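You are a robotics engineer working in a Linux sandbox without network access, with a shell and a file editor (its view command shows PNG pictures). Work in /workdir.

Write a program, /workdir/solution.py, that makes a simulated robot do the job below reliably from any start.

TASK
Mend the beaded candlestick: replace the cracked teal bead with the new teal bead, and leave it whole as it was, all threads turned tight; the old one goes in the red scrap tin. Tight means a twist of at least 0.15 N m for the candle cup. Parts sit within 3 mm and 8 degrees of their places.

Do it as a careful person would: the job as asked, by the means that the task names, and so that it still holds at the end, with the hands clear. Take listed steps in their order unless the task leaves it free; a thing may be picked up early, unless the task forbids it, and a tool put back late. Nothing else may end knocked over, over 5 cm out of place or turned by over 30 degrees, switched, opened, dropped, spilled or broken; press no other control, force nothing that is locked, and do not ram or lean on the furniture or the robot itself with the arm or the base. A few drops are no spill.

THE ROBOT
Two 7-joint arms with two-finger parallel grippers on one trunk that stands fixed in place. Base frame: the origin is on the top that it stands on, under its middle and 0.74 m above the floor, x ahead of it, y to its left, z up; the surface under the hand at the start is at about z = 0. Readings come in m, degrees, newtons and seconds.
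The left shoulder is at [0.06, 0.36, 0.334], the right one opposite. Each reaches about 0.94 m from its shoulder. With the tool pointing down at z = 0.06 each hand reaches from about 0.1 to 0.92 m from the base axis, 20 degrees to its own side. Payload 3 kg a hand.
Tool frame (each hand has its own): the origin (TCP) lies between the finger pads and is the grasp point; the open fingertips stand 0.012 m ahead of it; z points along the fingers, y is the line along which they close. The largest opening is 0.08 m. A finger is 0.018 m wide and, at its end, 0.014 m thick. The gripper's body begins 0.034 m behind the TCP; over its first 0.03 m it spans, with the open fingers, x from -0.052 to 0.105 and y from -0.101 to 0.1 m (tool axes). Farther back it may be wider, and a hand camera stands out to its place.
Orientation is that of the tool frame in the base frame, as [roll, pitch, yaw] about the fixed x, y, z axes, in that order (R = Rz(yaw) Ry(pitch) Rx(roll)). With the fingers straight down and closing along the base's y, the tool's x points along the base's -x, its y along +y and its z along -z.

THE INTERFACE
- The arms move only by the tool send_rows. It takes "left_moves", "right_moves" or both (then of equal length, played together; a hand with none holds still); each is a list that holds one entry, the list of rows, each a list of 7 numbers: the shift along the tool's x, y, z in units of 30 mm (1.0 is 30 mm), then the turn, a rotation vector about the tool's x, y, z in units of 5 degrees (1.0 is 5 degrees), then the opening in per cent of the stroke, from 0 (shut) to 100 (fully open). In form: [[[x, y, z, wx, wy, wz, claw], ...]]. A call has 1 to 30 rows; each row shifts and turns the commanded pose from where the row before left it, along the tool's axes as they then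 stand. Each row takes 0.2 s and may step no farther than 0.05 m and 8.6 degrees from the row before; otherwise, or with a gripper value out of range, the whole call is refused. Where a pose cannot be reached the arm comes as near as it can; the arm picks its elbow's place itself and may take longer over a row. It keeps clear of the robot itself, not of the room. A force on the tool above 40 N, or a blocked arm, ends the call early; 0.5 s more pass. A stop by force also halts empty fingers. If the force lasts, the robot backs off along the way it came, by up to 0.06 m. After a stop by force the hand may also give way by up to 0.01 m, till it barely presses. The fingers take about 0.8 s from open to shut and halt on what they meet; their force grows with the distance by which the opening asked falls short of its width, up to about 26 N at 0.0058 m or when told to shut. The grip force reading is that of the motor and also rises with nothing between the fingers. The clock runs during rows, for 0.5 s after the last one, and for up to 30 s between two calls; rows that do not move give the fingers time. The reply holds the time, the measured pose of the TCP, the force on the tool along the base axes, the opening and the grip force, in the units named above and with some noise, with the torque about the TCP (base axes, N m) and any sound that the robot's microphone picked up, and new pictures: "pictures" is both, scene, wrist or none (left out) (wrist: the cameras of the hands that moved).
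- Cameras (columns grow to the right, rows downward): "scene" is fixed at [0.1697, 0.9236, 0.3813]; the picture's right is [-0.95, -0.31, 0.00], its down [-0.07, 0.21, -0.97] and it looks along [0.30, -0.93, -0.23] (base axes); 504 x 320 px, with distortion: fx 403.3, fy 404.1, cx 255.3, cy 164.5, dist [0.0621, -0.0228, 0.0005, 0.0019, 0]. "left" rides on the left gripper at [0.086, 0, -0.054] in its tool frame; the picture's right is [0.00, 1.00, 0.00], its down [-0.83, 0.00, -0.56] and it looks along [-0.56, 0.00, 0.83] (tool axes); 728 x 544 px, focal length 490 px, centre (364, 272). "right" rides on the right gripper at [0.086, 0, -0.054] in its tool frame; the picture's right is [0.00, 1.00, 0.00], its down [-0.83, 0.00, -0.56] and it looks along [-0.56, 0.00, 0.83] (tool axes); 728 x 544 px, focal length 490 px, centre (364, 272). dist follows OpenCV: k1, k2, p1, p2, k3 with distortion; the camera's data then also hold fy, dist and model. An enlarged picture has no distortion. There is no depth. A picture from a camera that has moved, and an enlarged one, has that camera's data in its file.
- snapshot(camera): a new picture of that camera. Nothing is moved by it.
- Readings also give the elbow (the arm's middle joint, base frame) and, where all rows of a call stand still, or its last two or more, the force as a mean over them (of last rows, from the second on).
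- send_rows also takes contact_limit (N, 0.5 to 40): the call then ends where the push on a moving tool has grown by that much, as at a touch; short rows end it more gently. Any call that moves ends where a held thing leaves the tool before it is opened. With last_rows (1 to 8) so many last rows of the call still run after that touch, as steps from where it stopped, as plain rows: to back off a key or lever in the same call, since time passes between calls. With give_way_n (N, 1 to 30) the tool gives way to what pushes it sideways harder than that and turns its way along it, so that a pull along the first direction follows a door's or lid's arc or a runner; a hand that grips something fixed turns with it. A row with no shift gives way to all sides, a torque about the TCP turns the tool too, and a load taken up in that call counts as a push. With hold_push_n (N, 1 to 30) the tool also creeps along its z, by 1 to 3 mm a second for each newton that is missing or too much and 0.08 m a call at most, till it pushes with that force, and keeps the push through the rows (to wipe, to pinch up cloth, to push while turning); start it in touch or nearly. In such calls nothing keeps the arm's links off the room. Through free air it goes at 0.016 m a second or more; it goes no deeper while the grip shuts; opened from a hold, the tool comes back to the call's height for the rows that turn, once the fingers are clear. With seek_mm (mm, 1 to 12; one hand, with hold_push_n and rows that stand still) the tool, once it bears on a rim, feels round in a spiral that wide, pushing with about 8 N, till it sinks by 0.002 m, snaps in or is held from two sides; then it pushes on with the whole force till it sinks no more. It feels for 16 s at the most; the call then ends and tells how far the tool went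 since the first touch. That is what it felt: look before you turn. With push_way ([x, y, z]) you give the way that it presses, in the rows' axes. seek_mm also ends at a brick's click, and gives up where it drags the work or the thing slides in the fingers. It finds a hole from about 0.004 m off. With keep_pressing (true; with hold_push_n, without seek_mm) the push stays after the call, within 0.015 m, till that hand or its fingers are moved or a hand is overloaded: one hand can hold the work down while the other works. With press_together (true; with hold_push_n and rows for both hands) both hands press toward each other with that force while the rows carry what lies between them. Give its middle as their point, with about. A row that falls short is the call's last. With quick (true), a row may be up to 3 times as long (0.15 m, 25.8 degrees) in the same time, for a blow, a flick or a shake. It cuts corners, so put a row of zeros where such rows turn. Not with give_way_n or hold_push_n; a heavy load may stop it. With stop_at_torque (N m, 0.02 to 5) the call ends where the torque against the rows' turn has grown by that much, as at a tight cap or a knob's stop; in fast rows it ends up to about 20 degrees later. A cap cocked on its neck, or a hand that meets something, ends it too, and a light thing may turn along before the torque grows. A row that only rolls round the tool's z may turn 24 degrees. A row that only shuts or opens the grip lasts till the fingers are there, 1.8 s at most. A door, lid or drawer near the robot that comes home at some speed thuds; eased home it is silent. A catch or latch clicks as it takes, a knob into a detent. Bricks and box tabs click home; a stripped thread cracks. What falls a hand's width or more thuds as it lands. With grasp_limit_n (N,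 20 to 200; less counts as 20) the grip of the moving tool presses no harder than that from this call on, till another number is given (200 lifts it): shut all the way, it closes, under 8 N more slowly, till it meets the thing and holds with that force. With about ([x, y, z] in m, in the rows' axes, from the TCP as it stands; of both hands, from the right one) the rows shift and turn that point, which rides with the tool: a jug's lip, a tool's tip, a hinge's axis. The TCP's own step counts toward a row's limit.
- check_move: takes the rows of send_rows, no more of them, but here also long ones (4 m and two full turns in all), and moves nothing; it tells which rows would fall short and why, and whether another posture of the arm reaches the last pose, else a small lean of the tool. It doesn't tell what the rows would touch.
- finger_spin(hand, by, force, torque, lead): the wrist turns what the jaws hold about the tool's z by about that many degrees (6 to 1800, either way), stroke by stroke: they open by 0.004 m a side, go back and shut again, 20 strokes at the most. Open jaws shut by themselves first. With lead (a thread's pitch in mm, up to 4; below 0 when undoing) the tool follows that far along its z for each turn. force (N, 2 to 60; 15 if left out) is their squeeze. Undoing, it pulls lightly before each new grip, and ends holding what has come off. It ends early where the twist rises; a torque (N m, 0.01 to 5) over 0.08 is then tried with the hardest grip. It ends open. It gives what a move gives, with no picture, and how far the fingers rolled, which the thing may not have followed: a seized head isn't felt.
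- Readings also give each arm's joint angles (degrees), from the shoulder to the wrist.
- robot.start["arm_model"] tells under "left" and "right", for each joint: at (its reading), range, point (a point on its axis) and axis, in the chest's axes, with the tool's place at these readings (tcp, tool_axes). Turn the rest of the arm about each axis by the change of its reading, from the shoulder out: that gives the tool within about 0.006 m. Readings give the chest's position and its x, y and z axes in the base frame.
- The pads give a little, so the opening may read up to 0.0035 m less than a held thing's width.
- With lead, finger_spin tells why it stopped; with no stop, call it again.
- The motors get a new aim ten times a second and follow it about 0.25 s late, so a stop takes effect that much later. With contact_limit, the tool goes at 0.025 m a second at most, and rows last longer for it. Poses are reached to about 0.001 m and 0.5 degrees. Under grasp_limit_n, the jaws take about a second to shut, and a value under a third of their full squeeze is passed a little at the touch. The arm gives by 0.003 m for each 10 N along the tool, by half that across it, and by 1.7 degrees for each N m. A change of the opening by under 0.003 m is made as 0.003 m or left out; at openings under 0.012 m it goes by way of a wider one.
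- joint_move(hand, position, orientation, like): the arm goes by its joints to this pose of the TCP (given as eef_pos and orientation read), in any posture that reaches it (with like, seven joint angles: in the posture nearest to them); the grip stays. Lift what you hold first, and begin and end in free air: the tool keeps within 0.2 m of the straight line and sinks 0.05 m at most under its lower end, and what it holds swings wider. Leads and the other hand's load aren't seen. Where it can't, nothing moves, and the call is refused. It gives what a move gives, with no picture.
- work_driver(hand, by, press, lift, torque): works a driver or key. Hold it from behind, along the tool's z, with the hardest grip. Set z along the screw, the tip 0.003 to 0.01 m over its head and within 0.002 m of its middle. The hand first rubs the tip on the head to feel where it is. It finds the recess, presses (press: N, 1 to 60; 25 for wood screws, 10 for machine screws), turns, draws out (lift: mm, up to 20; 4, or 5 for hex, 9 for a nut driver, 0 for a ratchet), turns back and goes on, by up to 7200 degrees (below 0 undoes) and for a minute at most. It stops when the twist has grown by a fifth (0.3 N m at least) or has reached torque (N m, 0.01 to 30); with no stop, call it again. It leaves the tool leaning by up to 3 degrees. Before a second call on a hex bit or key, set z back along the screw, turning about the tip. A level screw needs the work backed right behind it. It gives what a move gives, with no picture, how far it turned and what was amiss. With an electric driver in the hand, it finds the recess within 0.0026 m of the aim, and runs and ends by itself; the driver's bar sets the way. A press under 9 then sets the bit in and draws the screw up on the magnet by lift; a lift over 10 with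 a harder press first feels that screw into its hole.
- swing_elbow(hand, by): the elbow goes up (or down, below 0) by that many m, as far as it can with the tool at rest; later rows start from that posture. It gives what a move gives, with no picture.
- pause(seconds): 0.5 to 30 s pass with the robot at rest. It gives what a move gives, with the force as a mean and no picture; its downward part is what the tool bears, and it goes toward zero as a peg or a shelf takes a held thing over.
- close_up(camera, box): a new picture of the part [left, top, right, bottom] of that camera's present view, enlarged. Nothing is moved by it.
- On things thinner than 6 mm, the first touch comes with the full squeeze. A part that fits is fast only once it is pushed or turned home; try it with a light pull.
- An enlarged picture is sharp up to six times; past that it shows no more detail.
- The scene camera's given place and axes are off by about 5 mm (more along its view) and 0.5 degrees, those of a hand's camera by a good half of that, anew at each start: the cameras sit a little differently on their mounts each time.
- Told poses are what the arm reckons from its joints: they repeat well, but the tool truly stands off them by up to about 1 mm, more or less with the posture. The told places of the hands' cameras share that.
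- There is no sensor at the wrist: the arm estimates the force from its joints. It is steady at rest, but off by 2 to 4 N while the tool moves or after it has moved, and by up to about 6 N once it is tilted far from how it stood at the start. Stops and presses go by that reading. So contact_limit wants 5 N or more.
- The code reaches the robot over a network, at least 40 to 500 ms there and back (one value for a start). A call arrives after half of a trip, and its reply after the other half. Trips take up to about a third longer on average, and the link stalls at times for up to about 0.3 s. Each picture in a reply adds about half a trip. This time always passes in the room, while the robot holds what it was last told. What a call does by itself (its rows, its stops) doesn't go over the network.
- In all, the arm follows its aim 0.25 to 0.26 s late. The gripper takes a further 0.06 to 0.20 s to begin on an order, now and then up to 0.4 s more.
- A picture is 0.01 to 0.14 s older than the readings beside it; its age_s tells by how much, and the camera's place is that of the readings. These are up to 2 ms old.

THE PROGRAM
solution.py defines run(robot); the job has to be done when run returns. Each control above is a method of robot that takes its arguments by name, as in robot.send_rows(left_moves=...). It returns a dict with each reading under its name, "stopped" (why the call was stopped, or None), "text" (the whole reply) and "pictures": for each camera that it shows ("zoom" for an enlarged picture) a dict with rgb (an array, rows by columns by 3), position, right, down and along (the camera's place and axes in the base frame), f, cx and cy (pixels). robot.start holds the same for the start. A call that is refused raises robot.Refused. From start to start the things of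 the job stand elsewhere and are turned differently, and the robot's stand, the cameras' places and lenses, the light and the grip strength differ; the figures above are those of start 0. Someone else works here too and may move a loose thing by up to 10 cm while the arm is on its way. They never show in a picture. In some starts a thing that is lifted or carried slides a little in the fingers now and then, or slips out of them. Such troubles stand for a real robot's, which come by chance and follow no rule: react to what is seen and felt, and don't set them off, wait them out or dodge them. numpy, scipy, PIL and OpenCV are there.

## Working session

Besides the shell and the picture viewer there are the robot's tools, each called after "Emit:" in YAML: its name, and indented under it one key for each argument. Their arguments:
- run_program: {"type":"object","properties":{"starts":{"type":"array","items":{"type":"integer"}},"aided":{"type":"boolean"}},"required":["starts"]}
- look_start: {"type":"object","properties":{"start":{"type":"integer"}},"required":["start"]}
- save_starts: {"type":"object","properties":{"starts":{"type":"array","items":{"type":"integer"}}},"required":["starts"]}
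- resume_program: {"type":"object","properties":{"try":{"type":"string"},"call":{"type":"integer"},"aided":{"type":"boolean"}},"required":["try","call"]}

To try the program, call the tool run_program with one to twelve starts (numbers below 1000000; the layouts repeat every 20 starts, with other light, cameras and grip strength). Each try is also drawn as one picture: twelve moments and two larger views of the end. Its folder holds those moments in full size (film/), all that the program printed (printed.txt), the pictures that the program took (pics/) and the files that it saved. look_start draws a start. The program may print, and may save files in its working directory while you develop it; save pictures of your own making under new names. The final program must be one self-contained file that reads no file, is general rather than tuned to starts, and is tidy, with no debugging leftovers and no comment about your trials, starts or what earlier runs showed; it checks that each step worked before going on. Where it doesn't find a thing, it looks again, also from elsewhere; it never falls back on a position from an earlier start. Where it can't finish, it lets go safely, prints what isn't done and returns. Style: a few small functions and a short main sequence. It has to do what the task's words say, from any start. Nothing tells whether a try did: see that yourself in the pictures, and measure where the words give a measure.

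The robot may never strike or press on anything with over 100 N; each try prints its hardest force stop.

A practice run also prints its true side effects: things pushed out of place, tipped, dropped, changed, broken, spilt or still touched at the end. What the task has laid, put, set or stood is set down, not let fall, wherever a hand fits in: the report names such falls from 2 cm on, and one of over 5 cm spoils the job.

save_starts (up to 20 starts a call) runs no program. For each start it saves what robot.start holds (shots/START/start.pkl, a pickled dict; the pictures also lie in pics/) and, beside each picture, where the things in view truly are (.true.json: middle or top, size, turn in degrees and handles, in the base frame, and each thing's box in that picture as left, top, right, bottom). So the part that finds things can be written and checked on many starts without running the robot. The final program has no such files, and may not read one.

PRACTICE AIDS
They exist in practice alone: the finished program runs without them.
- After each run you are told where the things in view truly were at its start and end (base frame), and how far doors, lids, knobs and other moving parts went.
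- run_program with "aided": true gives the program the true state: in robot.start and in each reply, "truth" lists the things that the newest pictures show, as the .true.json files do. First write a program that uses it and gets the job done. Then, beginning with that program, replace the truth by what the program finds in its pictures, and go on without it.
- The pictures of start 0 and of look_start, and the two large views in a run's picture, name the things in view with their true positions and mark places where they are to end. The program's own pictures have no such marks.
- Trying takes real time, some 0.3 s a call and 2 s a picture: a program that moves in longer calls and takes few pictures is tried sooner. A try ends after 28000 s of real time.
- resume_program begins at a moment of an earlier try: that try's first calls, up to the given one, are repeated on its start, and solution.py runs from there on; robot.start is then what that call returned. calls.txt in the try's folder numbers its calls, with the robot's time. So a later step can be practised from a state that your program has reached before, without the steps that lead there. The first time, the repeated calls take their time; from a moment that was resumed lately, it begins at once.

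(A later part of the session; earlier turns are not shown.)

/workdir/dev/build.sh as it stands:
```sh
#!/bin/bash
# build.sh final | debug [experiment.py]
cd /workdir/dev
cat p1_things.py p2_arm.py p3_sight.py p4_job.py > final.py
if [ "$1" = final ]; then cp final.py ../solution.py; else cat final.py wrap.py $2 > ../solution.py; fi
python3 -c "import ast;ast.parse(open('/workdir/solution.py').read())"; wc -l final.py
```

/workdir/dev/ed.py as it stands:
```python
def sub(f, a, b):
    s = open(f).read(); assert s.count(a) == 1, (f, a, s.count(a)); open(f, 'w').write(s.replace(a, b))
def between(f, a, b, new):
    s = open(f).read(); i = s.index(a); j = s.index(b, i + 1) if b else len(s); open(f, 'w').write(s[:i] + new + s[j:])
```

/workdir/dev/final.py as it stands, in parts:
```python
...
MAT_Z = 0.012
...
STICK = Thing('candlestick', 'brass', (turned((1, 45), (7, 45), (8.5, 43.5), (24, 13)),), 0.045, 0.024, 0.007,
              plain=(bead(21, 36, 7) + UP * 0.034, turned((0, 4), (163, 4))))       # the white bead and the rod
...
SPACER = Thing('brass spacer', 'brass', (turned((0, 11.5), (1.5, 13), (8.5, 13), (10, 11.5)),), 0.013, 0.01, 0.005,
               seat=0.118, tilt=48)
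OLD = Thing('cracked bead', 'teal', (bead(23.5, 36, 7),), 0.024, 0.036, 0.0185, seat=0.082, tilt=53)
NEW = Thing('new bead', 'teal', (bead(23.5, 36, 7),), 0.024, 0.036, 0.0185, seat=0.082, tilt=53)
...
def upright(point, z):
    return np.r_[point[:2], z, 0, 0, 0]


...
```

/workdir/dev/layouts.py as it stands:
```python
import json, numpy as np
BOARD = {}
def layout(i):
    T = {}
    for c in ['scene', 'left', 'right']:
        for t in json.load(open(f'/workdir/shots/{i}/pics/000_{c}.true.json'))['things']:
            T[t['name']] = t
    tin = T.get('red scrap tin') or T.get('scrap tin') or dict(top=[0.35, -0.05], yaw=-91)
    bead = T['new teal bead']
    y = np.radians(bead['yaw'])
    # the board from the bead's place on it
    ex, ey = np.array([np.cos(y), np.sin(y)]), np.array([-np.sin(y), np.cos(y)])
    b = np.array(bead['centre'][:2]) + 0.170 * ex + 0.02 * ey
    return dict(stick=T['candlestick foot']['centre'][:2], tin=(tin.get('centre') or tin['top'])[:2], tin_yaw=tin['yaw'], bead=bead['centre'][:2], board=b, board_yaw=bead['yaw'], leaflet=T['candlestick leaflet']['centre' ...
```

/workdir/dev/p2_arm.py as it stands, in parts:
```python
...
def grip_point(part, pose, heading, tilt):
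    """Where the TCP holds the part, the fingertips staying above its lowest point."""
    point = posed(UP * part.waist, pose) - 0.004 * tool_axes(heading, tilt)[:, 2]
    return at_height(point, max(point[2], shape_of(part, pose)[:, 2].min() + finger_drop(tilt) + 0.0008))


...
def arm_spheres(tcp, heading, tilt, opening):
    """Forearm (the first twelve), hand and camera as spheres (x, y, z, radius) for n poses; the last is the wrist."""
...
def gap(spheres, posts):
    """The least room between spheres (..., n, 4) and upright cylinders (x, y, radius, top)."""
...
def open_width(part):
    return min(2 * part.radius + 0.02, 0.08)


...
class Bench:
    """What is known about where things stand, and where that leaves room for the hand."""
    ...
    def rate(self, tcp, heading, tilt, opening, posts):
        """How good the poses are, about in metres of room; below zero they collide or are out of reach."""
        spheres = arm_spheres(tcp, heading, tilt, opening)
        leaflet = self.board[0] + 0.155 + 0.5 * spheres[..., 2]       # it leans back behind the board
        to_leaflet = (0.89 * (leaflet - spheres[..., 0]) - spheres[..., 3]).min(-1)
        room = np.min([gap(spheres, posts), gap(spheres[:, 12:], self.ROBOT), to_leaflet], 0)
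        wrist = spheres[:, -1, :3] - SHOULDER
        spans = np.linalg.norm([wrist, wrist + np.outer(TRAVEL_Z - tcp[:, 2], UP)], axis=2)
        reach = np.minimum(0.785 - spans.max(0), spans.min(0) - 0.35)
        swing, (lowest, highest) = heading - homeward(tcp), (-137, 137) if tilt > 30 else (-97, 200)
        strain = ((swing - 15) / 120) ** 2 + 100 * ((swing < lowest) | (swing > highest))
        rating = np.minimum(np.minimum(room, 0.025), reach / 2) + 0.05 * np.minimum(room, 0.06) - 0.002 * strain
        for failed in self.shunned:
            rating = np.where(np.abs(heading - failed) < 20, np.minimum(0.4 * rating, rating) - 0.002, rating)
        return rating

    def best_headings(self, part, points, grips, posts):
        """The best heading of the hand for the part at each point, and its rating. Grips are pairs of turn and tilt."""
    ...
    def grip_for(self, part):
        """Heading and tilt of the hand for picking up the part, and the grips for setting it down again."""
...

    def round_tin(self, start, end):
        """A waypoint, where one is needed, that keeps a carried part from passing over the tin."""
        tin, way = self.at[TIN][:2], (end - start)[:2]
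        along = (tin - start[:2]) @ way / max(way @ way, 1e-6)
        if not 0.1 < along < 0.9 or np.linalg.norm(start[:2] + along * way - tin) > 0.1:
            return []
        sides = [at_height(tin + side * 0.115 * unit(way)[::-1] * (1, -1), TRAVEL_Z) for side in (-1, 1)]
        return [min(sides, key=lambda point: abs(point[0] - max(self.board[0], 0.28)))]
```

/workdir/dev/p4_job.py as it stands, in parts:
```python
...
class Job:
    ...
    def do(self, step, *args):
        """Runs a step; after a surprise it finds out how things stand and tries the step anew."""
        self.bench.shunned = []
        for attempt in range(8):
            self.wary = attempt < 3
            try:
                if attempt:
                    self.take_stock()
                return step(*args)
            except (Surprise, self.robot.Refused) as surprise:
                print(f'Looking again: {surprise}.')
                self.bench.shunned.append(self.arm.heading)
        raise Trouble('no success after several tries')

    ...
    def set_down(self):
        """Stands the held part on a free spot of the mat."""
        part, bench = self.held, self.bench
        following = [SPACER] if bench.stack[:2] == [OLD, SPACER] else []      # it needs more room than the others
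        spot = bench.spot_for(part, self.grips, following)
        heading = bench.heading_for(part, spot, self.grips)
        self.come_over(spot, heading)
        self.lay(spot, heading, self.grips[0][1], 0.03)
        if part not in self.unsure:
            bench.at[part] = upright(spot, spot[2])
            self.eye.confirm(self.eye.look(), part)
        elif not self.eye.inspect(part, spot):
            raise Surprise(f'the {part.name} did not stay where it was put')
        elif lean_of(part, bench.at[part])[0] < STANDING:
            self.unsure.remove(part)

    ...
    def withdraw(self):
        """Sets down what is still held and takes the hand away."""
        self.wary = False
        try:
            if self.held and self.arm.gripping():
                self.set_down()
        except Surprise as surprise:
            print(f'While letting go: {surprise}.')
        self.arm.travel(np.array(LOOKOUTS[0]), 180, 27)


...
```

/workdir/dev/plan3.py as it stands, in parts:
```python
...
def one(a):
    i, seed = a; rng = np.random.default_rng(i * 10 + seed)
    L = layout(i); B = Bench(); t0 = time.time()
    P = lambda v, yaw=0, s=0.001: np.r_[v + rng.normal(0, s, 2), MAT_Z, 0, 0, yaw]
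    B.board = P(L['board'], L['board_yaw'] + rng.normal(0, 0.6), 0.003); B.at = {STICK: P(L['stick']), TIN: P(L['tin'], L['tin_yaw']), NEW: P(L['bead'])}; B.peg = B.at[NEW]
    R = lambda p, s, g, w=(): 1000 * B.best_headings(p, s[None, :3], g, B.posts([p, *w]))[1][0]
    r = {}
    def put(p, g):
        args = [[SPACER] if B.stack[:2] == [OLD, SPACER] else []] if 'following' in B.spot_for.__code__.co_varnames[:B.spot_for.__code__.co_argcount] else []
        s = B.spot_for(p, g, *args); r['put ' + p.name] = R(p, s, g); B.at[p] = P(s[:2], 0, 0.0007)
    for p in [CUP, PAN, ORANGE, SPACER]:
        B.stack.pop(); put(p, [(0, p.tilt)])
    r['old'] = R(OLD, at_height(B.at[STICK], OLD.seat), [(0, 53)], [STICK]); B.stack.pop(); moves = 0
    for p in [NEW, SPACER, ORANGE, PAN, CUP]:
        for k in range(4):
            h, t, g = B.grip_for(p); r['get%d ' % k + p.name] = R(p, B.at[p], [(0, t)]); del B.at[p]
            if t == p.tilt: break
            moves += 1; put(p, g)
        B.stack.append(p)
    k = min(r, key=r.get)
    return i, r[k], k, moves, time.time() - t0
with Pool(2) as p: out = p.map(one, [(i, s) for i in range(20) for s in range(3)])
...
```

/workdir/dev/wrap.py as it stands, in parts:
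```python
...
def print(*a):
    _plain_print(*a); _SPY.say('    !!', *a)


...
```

```bash
cd /workdir/dev; cat > v1.py <<'EOF'
Bench.ROBOT = [(0.06, 0.36, 0.138, 0.7)] + Bench.ROBOT[1:]
EOF
cat > v2.py <<'EOF'
Bench.ROBOT = [(0.06, 0.36, 0.138, 0.7)] + Bench.ROBOT[1:]
def spot_for(self, part, grips):
    """A free spot on the mat for these grips; it leaves room for the parts that are held with a tilt."""
    posts, hands, following = self.posts([part]), [], [SPACER] * (self.stack[:2] == [OLD, SPACER])
    grid, to_edge = self.grid(0.015, 0.035)

    def hand_at(item, spot, tilt):
        others = [post for post in posts if np.hypot(*(post[:2] - spot[:2])) > 0.005]
        heading = self.best_headings(item, spot[None], [(0, tilt)], others)[0][0]
        point = grip_point(item, upright(spot, spot[2]), heading, tilt)
        return arm_spheres(point[None], heading, tilt, open_width(item))[0]

    if NEW in self.at:
        later = copy(self)
        later.stack = []
        tilt = later.grip_for(NEW)[1]
        hands.append(hand_at(NEW, self.at[NEW][:3], tilt))
        following = [NEW] * (tilt != NEW.tilt) + following      # it will have to be moved first
    for item in [*following, part]:
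        room = gap(np.c_[grid, np.full(len(grid), item.radius)][:, None], posts) - 0.008
        room = np.minimum(room, to_edge - 0.005 - item.radius)
        for hand in hands:
            room = np.minimum(room, [gap(hand, [(*s[:2], item.radius, MAT_Z + item.height)]) - 0.005 for s in grid])
        free = room > min(0, room.max() - 0.005)
        spots, rating = grid[free], room[free] + 0.005
        for needed in (grips if item is part else [(0, 0)], [(0, item.tilt)]):
            rating = np.minimum(rating, self.best_headings(item, spots, needed, posts)[1])
        spot = spots[np.argmax(rating - 0.01 * np.linalg.norm(spots - self.at[STICK][:3], axis=1))]
        hands.append(hand_at(item, spot, item.tilt))
        posts.append((*spot[:2], item.radius, MAT_Z + item.height))
    return spot
Bench.spot_for = spot_for
EOF
OMP_NUM_THREADS=1 timeout 250 python3 plan3.py v1.py | awk '/^(min|4|6|8|12|14|16|19) /'; OMP_NUM_THREADS=1 timeout 300 python3 plan3.py v2.py
```

```text
4 16.0 get0 new bead      m1 | 16.7 get0 new bead      m1 | 16.0 get0 new bead      m1
6  7.0 get1 new bead      m1 |  7.0 get1 new bead      m1 | 11.1 get1 new bead      m1
8 14.2 get1 new bead      m1 | 12.2 get0 new bead      m1 | 10.6 get1 new bead      m1
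12  6.3 get0 drip pan      m1 |  6.3 put drip pan       m1 |  6.3 put drip pan       m1
14 -3.5 get0 new bead      m0 | -2.6 get0 new bead      m0 | -3.5 get0 new bead      m0
16 16.3 get1 new bead      m1 |  8.0 get1 new bead      m1 | 12.8 get1 new bead      m1
19  8.2 get1 new bead      m1 | 11.8 get0 new bead      m1 |  7.5 get1 new bead      m1
min -3.5 p10 0.2 median 10.3 under4: 12 moves 32 time 1.9
0  2.7 get0 new bead      m0 |  3.7 get0 new bead      m0 |  4.4 get0 new bead      m0
1 17.0 get0 orange bead   m0 | 12.6 get0 new bead      m0 | 22.2 get0 new bead      m0
2  5.0 get0 new bead      m0 |  4.9 get0 new bead      m0 |  5.6 get0 new bead      m0
3 14.9 get0 new bead      m0 | 14.8 get0 new bead      m0 | 13.5 get0 new bead      m0
4 16.0 get0 new bead      m1 | 16.7 get0 new bead      m1 | 16.0 get0 new bead      m1
5  9.4 get0 new bead      m0 |  8.2 get0 new bead      m0 | 11.7 get0 new bead      m0
6 10.1 get1 new bead      m1 | 10.8 get1 new bead      m1 | 13.8 get1 new bead      m1
7 15.5 get0 brass spacer  m1 | 16.5 put drip pan       m1 | 15.5 put brass spacer   m1
8 12.3 put brass spacer   m1 | 10.7 get0 brass spacer  m1 | 15.2 get0 new bead      m1
9 13.6 get0 drip pan      m1 | 15.8 get0 orange bead   m1 | 13.8 get0 drip pan      m1
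10  0.5 get0 new bead      m1 | -0.2 get0 new bead      m1 | -3.5 get0 new bead      m1
11 10.2 get0 new bead      m0 |  6.1 get0 new bead      m0 | 10.3 get0 new bead      m0
12  7.4 put new bead       m1 |  7.5 put new bead       m1 |  6.3 put drip pan       m1
13  0.6 get0 new bead      m0 | -0.6 get0 new bead      m0 |  0.7 get0 new bead      m0
14 -3.5 get0 new bead      m0 | -2.6 get0 new bead      m0 | -3.5 get0 new bead      m0
15 19.3 put drip pan       m1 | 19.4 put orange bead    m1 | 19.7 put orange bead    m1
16  9.7 get0 drip pan      m1 | 19.5 put brass spacer   m1 | 14.4 put orange bead    m1
17  0.3 get0 new bead      m0 |  9.2 get1 new bead      m1 |  9.9 put drip pan       m1
18 11.3 put drip pan       m0 | 12.3 put drip pan       m0 | 13.4 get0 new bead      m0
19  6.8 get0 brass spacer  m1 |  8.2 get0 brass spacer  m1 |  9.5 get0 brass spacer  m1
min -3.5 p10 0.2 median 10.3 under4: 12 moves 32 time 2.5
```

```bash
cd /workdir/dev; sed '1d' v2.py > v3.py; sed -i "s/return i, r\[k\], k, moves, time.time() - t0/return i, r[k], k + where, moves, time.time() - t0/; s/            moves += 1; put(p, g)/            moves += 1; put(p, g); where = ' %d,%d' % tuple(B.at[p][:2] * 1000)/; s/^    r = {}/    r = {}; where = ''/; s/%-18s/%-26s/" plan3.py; OMP_NUM_THREADS=1 timeout 400 python3 plan3.py v3.py
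```

```text
0  2.7 get0 new bead              m0 |  3.7 get0 new bead              m0 |  4.4 get0 new bead              m0
1 18.6 put orange bead            m0 | 13.1 get0 new bead              m0 | 20.0 put orange bead            m0
2  5.0 get0 new bead              m0 |  4.9 get0 new bead              m0 |  5.6 get0 new bead              m0
3 14.9 get0 new bead              m0 | 14.8 get0 new bead              m0 | 13.5 get0 new bead              m0
4 18.9 get0 orange bead 331,-78   m1 | 20.6 get0 new bead 319,-75      m1 | 19.1 get1 new bead 304,-56      m1
5  9.4 get0 new bead              m0 |  8.2 get0 new bead              m0 | 11.7 get0 new bead              m0
6  3.8 put brass spacer 224,84    m1 | 13.3 get1 new bead 222,83       m1 |  0.6 put brass spacer 222,95    m1
7 14.6 get0 drip pan 283,189      m1 | 14.0 get0 drip pan 269,36       m1 |  8.9 put brass spacer 269,129   m1
8 12.3 put brass spacer 365,-103  m1 | 10.7 get0 brass spacer 368,-119 m1 | 15.2 get0 new bead 372,-113     m1
9 14.6 get0 orange bead 361,-125  m1 | 15.0 get0 orange bead 331,-130  m1 | 13.8 get0 drip pan 366,-114     m1
10  3.9 get0 new bead 369,-113     m1 |  4.1 get0 new bead 380,-113     m1 |  5.8 get0 new bead 314,-83      m1
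11 10.2 get0 new bead              m0 |  6.1 get0 new bead              m0 | 10.5 get0 new bead              m0
12  7.4 put new bead 285,-50       m1 |  6.5 get1 new bead 295,-63      m1 |  9.0 get1 new bead 292,-64      m1
13  3.5 get0 new bead              m0 |  3.0 get0 new bead              m0 |  3.7 get0 new bead              m0
14  4.1 get0 new bead              m0 |  6.3 put drip pan               m0 |  5.3 get0 new bead              m0
15 19.3 put drip pan 252,-24       m1 | 19.4 put orange bead 276,-28    m1 | 20.8 get0 new bead 264,-28      m1
16 14.4 put orange bead 231,-19    m1 | 19.5 put brass spacer 250,-32   m1 | 14.4 put orange bead 230,-16    m1
17  5.4 get0 new bead              m0 |  4.7 get0 new bead              m0 |  5.2 get0 new bead              m0
18 11.3 put drip pan               m0 | 11.5 put drip pan               m0 | 11.5 put drip pan               m0
19 11.3 get0 drip pan 248,12       m1 | 10.4 get0 new bead 244,18       m1 | 10.7 get0 new bead 247,17       m1
min 0.6 p10 3.8 median 10.6 under4: 8 moves 30 time 2.2
```

```bash
cd /workdir/dev; python3 - <<'EOF'
from ed import *
sub('p2_arm.py', """        room = np.min([gap(spheres, posts), gap(spheres[:, 12:], self.ROBOT), to_leaflet], 0)
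""", """        to_left_arm = gap(spheres[:, -2:], self.ROBOT[:1]) - 0.018    # the wrist is kept farther from it than the hand
        room = np.min([gap(spheres, posts), gap(spheres[:, 12:], self.ROBOT), to_leaflet, to_left_arm], 0)
""")
EOF
OMP_NUM_THREADS=1 timeout 400 python3 plan3.py
```

```text
0  2.7 get0 new bead              m0 |  3.7 get0 new bead              m0 |  4.4 get0 new bead              m0
1 17.0 get0 orange bead           m0 | 12.6 get0 new bead              m0 | 22.2 get0 new bead              m0
2  5.0 get0 new bead              m0 |  4.9 get0 new bead              m0 |  5.6 get0 new bead              m0
3 14.9 get0 new bead              m0 | 14.8 get0 new bead              m0 | 13.5 get0 new bead              m0
4 16.0 get0 new bead 237,124      m1 | 16.7 get0 new bead 240,126      m1 | 16.0 get0 new bead 237,128      m1
5  9.4 get0 new bead              m0 |  8.2 get0 new bead              m0 | 11.7 get0 new bead              m0
6  7.0 get1 new bead 271,65       m1 |  3.4 get1 new bead 338,345      m1 | 11.1 get1 new bead 224,125      m1
7 14.6 get0 drip pan 283,174      m1 | 16.0 get1 new bead 271,156      m1 | 16.2 get1 new bead 270,159      m1
8 14.2 get1 new bead 396,-73      m1 | 12.2 get0 new bead 399,-88      m1 | 10.6 get1 new bead 404,-142     m1
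9 13.4 get1 new bead 377,326      m1 | 13.7 get1 new bead 386,322      m1 | 10.8 get1 new bead 255,-117     m1
10  3.9 get0 new bead 369,-113     m1 |  4.1 get0 new bead 380,-113     m1 |  5.8 get0 new bead 409,-79      m1
11 10.2 get0 new bead              m0 |  6.1 get0 new bead              m0 | 10.3 get0 new bead              m0
12  2.7 get1 new bead 209,100      m1 |  6.3 put drip pan 263,-93       m1 |  7.9 get1 new bead 204,133      m1
13  0.6 get0 new bead              m0 | -0.6 get0 new bead              m0 |  0.7 get0 new bead              m0
14  4.1 get0 new bead              m0 |  6.3 put drip pan               m0 |  5.3 get0 new bead              m0
15 12.5 get1 new bead 255,50       m1 | 12.0 get1 new bead 434,247      m1 | 11.5 get1 new bead 242,167      m1
16 16.3 get1 new bead 252,8        m1 |  8.0 get1 new bead 231,75       m1 | 12.8 get1 new bead 227,74       m1
17  5.4 get0 new bead              m0 |  4.7 get0 new bead              m0 |  5.2 get0 new bead              m0
18 11.3 put drip pan               m0 | 12.3 put drip pan               m0 | 13.4 get0 new bead              m0
19 11.0 get1 new bead 187,61       m1 |  6.1 put new bead 323,360       m1 |  7.5 get1 new bead 220,93       m1
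min -0.6 p10 3.6 median 10.3 under4: 8 moves 30 time 1.8
```

```bash
cd /workdir/dev; sed -i 's/self.ROBOT\[:1\]) - 0.018    #/self.ROBOT[:1]) - 0.013    #/' p2_arm.py; OMP_NUM_THREADS=1 timeout 250 python3 plan3.py | awk '/^(min|6|12|13|19) /'; OMP_NUM_THREADS=1 timeout 300 python3 plan3.py v3.py | awk '/^(min|6|12|13|19) /'
```

```text
6  7.0 get1 new bead 271,65       m1 |  3.4 get1 new bead 338,345      m1 | 11.1 get1 new bead 224,125      m1
12  2.7 get1 new bead 209,100      m1 |  6.3 put drip pan 295,-63       m1 |  7.9 get1 new bead 204,133      m1
13  1.5 get0 new bead              m0 |  2.3 get0 new bead              m0 |  0.7 get0 new bead              m0
19  6.2 get1 new bead 268,372      m1 |  6.2 get1 new bead 199,65       m1 |  7.5 get1 new bead 220,93       m1
min 0.7 p10 3.6 median 8.2 under4: 8 moves 30 time 1.8
6  3.8 put brass spacer 224,84    m1 |  2.0 put brass spacer 222,83    m1 | 12.5 put brass spacer 236,79    m1
12  7.4 put new bead 285,-50       m1 |  6.3 put drip pan 204,133       m1 |  9.0 get1 new bead 292,-64      m1
13  1.5 get0 new bead              m0 |  2.3 get0 new bead              m0 |  0.7 get0 new bead              m0
19 11.3 get0 drip pan 248,12       m1 |  8.9 get0 drip pan 244,18       m1 | 10.7 get0 new bead 247,17       m1
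min 0.7 p10 3.8 median 10.7 under4: 8 moves 30 time 2.3
```

```bash
cd /workdir/dev; OMP_NUM_THREADS=1 timeout 570 python3 t25.py '02[89]_*' '03[0-49]_*' 2>&1 | grep -v "bead" | sed -e 's/\[[-0-9, ]*\] dark/dark/' -e 's/ \[[0-9]*, [0-9, ]*\]//' | cut -c1-120 | awk 'NR<=70'
```

```text
028_start0 12 candle cup true tilt 0 yaw -130 err [ 0 -1  0] lean [0 0] q0.83 []  1.6s
028_start0 17 candle cup true tilt 0 yaw 147 err [ 0 -1  0] lean [0 0] q0.84 []  1.5s
028_start1 26 brass spacer true tilt 90 yaw 66 err [0 1 0] lean [ 90 -18] q0.56 []  0.5s
028_start1 31 brass spacer true tilt 0 yaw -30 err [0 1 0] lean [0 0] q1.00 []  0.2s
028_start1 58 candle cup true tilt 92 yaw -7 err [0 1 0] lean [90 76] q0.70 []  1.3s
028_start1 63 candle cup true tilt 90 yaw -95 err [ 0  1 -2] lean [90 -7] q0.70 []  1.4s
028_start1 68 candle cup true tilt 90 yaw -100 err [ 1  1 -2] lean [ 90 -10] q0.71 []  1.2s
028_start1 73 candle cup true tilt 90 yaw -96 err [ 1  1 -2] lean [90 -6] q0.69 []  1.3s
028_start1 78 candle cup true tilt 90 yaw -99 err [ 1  1 -2] lean [90 -9] q0.69 []  1.3s
028_start1 84 candle cup true tilt 90 yaw -102 err [ 1  1 -2] lean [ 90 -13] q0.71 []  1.3s
028_start1 89 candle cup true tilt 90 yaw -93 err [ 1  1 -2] lean [90 -3] q0.70 []  1.5s
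028_start1 94 candle cup true tilt 90 yaw -93 err [ 0  1 -1] lean [90 -4] q0.68 []  1.4s
028_start1 99 candle cup true tilt 90 yaw -105 err [ 1  1 -2] lean [ 90 -15] q0.72 []  1.5s
028_start1 105 candle cup true tilt 90 yaw -94 err [ 1  1 -2] lean [90 -4] q0.68 []  1.3s
028_start1 110 candle cup true tilt 90 yaw -102 err [ 0  1 -2] lean [ 90 -12] q0.70 []  1.2s
028_start1 115 candle cup true tilt 90 yaw -97 err [ 1  1 -2] lean [90 -8] q0.70 []  1.3s
028_start1 120 candle cup true tilt 90 yaw -93 err [ 1  1 -2] lean [90 -3] q0.72 []  1.2s
028_start1 126 candle cup true tilt 90 yaw -105 err [ 0  0 -2] lean [ 90 -16] q0.69 []  1.2s
028_start1 131 candle cup true tilt 90 yaw -93 err [ 0  1 -2] lean [90 -4] q0.71 []  1.3s
028_start1 136 candle cup true tilt 90 yaw -101 err [ 1  1 -2] lean [ 90 -11] q0.69 []  1.2s
028_start1 141 candle cup true tilt 90 yaw -105 err [ 0  0 -1] lean [ 90 -16] q0.71 []  1.4s
028_start1 147 candle cup true tilt 90 yaw -98 err [ 1  1 -1] lean [90 -9] q0.67 []  1.3s
028_start1 152 candle cup true tilt 90 yaw -92 err [ 1  0 -2] lean [90 -4] q0.70 []  1.3s
028_start1 159 candle cup true tilt 90 yaw -147 err [ 0  0 -2] lean [ 90 -57] q0.73 []  1.4s
028_start1 164 candle cup true tilt 90 yaw -144 err [ 0  0 -2] lean [ 90 -54] q0.70 []  1.3s
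028_start1 169 candle cup true tilt 90 yaw -8 err [ 0  1 -2] lean [90 82] q0.71 []  1.3s
028_start1 176 candle cup true tilt 90 yaw -12 err [ 0  1 -2] lean [90 78] q0.69 []  1.4s
028_start1 181 candle cup true tilt 90 yaw -21 err [ 1  1 -2] lean [90 69] q0.70 []  1.3s
028_start1 186 candle cup true tilt 90 yaw -22 err [ 0  1 -1] lean [90 68] q0.71 []  1.5s
028_start1 191 candle cup true tilt 90 yaw 85 err [ 0  2 -1] lean [ 90 174] q0.66 []  1.3s
028_start1 196 candle cup true tilt 90 yaw -136 err [ 0  0 -2] lean [ 90 -46] q0.70 []  1.3s
028_start2 15 drip pan true tilt 180 yaw 73 err [ 0  1 -4] lean [180 -14] q0.93 dark 0.86 1.4s
028_start2 20 drip pan true tilt 180 yaw -12 err [ 0  2 -3] lean [180   6] q0.99 dark 0.72 1.4s
028_start2 28 brass spacer true tilt 0 yaw -132 err [0 1 0] lean [0 0] q1.00 []  0.2s
028_start2 66 drip pan true tilt 180 yaw -22 err [ 0  1 -3] lean [180   0] q0.99 dark 0.60 1.4s
028_start2 74 drip pan true tilt 180 yaw -17 err [ 0  2 -3] lean [180   0] q1.00 dark 0.61 1.4s
028_start2 82 drip pan true tilt 180 yaw -5 err [-1  2 -3] lean [ 180 -171] q0.96 dark 0.58 1.6s
028_start2 90 drip pan true tilt 180 yaw -15 err [ 0  1 -3] lean [180   0] q1.00 dark 0.57 1.6s
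028_start2 98 drip pan true tilt 180 yaw 5 err [ 0  2 -3] lean [180 171] q1.00 dark 0.65 1.3s
028_start2 106 drip pan true tilt 180 yaw -5 err [ 0  2 -4] lean [180  -6] q0.99 dark 0.57 1.3s
028_start2 114 drip pan true tilt 180 yaw 51 err [ 0  1 -4] lean [ 180 -172] q0.95 dark 0.50 1.3s
028_start3 14 candle cup true tilt 90 yaw -155 err [ 0  0 -2] lean [ 90 114] q0.67 []  1.5s
028_start3 19 candle cup true tilt 90 yaw -20 err [-1  0 -1] lean [  90 -110] q0.64 []  1.8s
028_start3 24 candle cup true tilt 90 yaw -22 err [-1 -1 -1] lean [  90 -111] q0.66 []  1.5s
028_start3 29 candle cup true tilt 90 yaw -70 err [-1  0 -1] lean [  90 -161] q0.52 []  1.7s
028_start3 34 candle cup true tilt 90 yaw -23 err [ 0  0 -1] lean [  90 -113] q0.67 []  1.5s
028_start3 40 candle cup true tilt 90 yaw -50 err [-1 -1 -1] lean [  90 -141] q0.53 []  1.3s
028_start3 45 candle cup true tilt 90 yaw -156 err [-1  0 -2] lean [ 90 113] q0.66 []  1.4s
028_start3 50 candle cup true tilt 90 yaw -77 err [-1  1 -1] lean [  90 -168] q0.64 []  1.4s
028_start3 55 candle cup true tilt 90 yaw -92 err [-1  1 -2] lean [ 90 177] q0.66 []  1.5s
028_start3 61 candle cup true tilt 90 yaw -91 err [-1  0 -2] lean [ 90 179] q0.67 []  1.4s
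028_start3 66 candle cup true tilt 90 yaw -92 err [-1  0 -2] lean [ 90 178] q0.61 []  1.3s
028_start3 71 candle cup true tilt 90 yaw -91 err [-1  1 -2] lean [ 90 178] q0.65 []  1.3s
028_start3 76 candle cup true tilt 90 yaw -92 err [-2  0 -2] lean [ 90 178] q0.62 []  1.5s
028_start3 82 candle cup true tilt 90 yaw -92 err [-1  0 -1] lean [ 90 177] q0.65 []  1.4s
028_start3 87 candle cup true tilt 90 yaw -92 err [-1  0 -2] lean [ 90 178] q0.64 []  1.3s
028_start3 92 candle cup true tilt 90 yaw -92 err [-1  0 -2] lean [ 90 177] q0.63 []  1.5s
028_start3 97 candle cup true tilt 90 yaw -92 err [-1  1 -2] lean [ 90 177] q0.66 []  1.4s
028_start3 103 candle cup true tilt 90 yaw -92 err [-1  1 -2] lean [ 90 177] q0.69 []  1.3s
028_start3 108 candle cup true tilt 90 yaw -92 err [ 0  0 -2] lean [ 90 177] q0.64 []  1.3s
028_start3 113 candle cup true tilt 90 yaw -94 err [-1  0 -2] lean [ 90 177] q0.68 []  1.4s
028_start3 118 candle cup true tilt 90 yaw -86 err [ 0  0 -2] lean [  90 -175] q0.63 []  1.6s
028_start3 124 candle cup true tilt 90 yaw -90 err [-1  0 -2] lean [ 90 179] q0.62 []  1.4s
028_start3 129 candle cup true tilt 90 yaw -92 err [-1  0 -1] lean [ 90 178] q0.63 []  1.3s
028_start3 134 candle cup true tilt 90 yaw -92 err [-1  0 -2] lean [ 90 177] q0.64 []  1.4s
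028_start3 139 candle cup true tilt 90 yaw -91 err [-1  0 -2] lean [ 90 178] q0.65 []  1.4s
028_start3 145 candle cup true tilt 90 yaw -91 err [-1  0 -1] lean [ 90 178] q0.69 []  1.5s
028_start3 150 candle cup true tilt 90 yaw 90 err [-1  0 -2] lean [ 90 179] q0.62 []  1.7s
028_start3 155 candle cup true tilt 90 yaw 88 err [-1  0 -2] lean [ 90 178] q0.65 []  1.4s
028_start3 160 candle cup true tilt 90 yaw 88 err [-1  0 -2] lean [ 90 178] q0.64 []  1.3s
```

```bash
cd /workdir/dev; sed 's/following = \[NEW\] \* (tilt != NEW.tilt) + following /following += [NEW] * (tilt != NEW.tilt) /' v3.py > v4.py; OMP_NUM_THREADS=1 timeout 300 python3 plan3.py v4.py | awk '/^(min|4|6|7|8|9|10|12|15|16|19) /'
```

```text
4 19.0 put brass spacer 317,-62   m1 | 18.9 get0 brass spacer 319,-75  m1 | 20.4 get0 new bead 287,-70      m1
6 10.8 put brass spacer 224,84    m1 | 11.6 put brass spacer 237,67    m1 |  9.5 get0 brass spacer 210,141  m1
7 16.9 get0 brass spacer 280,54   m1 | 15.0 put drip pan 269,51        m1 | 15.3 put drip pan 267,39        m1
8 12.3 put brass spacer 333,-104  m1 | 10.7 get0 brass spacer 384,-104 m1 |  9.0 put brass spacer 372,-113  m1
9 13.6 get0 drip pan 361,-125     m1 |  7.8 put drip pan 364,-143      m1 | 13.8 get0 drip pan 366,-114     m1
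10  3.9 get0 new bead 369,-113     m1 |  4.1 get0 new bead 380,-113     m1 |  5.8 get0 new bead 329,-52      m1
12  7.4 put new bead 285,-50       m1 |  6.3 put drip pan 204,133       m1 |  9.0 get1 new bead 292,-64      m1
15 19.7 get0 orange bead 252,-24   m1 | 19.4 put orange bead 276,-28    m1 | 20.8 get0 new bead 264,-28      m1
16  9.7 get0 drip pan 265,-9       m1 | 13.0 get0 drip pan 252,-17      m1 | 11.9 put drip pan 248,-3        m1
19  9.4 get0 brass spacer 248,12   m1 |  2.2 put brass spacer 260,378   m1 |  9.6 get0 new bead 247,17       m1
min 0.7 p10 3.8 median 9.7 under4: 7 moves 30 time 2.1
```

```bash
cd /workdir/dev; python3 - <<'EOF'
from ed import *
A, J = 'p2_arm.py', 'p4_job.py'
between(A, "    def spot_for(", "    def round_tin(", '''    def spot_for(self, part, grips):
        """A free spot on the mat for these grips; it leaves room for the parts that need a tilted hand."""
        posts, hands = self.posts([part]), []
        following = [SPACER] if self.stack[:2] == [OLD, SPACER] else []
        grid, to_edge = self.grid(0.015, 0.035)

        def hand_at(item, spot, tilt):
            others = [post for post in posts if np.hypot(*(post[:2] - spot[:2])) > 0.005]
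            heading = self.best_headings(item, spot[None], [(0, tilt)], others)[0][0]
            point = grip_point(item, upright(spot, spot[2]), heading, tilt)
            return arm_spheres(point[None], heading, tilt, open_width(item))[0]

        if NEW in self.at:
            stripped = copy(self)
            stripped.stack = []
            tilt = stripped.grip_for(NEW)[1]
            hands.append(hand_at(NEW, self.at[NEW][:3], tilt))
            if tilt != NEW.tilt:        # it will have to be moved to a better spot first
                following.append(NEW)
        for item in [*following, part]:
            room = gap(np.c_[grid, np.full(len(grid), item.radius)][:, None], posts) - 0.008
            room = np.minimum(room, to_edge - 0.005 - item.radius)
            for hand in hands:
                room = np.minimum(room, [gap(hand, [(*s[:2], item.radius, MAT_Z + item.height)]) - 0.005 for s in grid])
            free = room > min(0, room.max() - 0.005)
            spots, rating = grid[free], room[free] + 0.005
            for needed in (grips if item is part else [(0, 0)], [(0, item.tilt)]):
                rating = np.minimum(rating, self.best_headings(item, spots, needed, posts)[1])
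            spot = spots[np.argmax(rating - 0.01 * np.linalg.norm(spots - self.at[STICK][:3], axis=1))]
            hands.append(hand_at(item, spot, item.tilt))
            posts.append((*spot[:2], item.radius, MAT_Z + item.height))
        return spot

''')
sub(J, """        following = [SPACER] if bench.stack[:2] == [OLD, SPACER] else []      # it needs more room than the others
        spot = bench.spot_for(part, self.grips, following)
""", """        spot = bench.spot_for(part, self.grips)
""")
sub(J, "        except Surprise as surprise:\n            print(f'While letting go", "        except (Surprise, self.robot.Refused) as surprise:\n            print(f'While letting go")
EOF
./build.sh debug; awk 'length>120 {print FNR": "length}' final.py; diff old3/final.py final.py | grep -c '^[<>]'; sed -n '/def through/,/def along/p' p2_arm.py
```

```text
1115 final.py
108
    def through(self, *stops, step=0.045):
        """Moves through stops given as (position, heading, tilt)."""
        if Rot.from_matrix(self.aim_axes.T @ self.axes).magnitude() > np.radians(0.9):      # the hand has given way
            self.aim_axes = self.axes
        steps, pos, axes = [], self.pos, self.aim_axes
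        here = np.r_[pos, self.heading, self.tilt]
        for stop in (here, *stops):
            there = np.hstack(stop)
            count = int(max(np.linalg.norm((there - here)[:3]) / step, np.hypot(*(there - here)[3:]) / 7.5)) + 1
            for point in np.linspace(here, there, count + 1)[1:]:
                new_axes = tool_axes(*point[3:])
                steps.append((axes.T @ (point[:3] - pos), Rot.from_matrix(axes.T @ new_axes).as_rotvec(degrees=True)))
                pos, axes = point[:3], new_axes
            here = there
        return self.send(steps + [REST] * 3)

    def along(self, points, **options):
```

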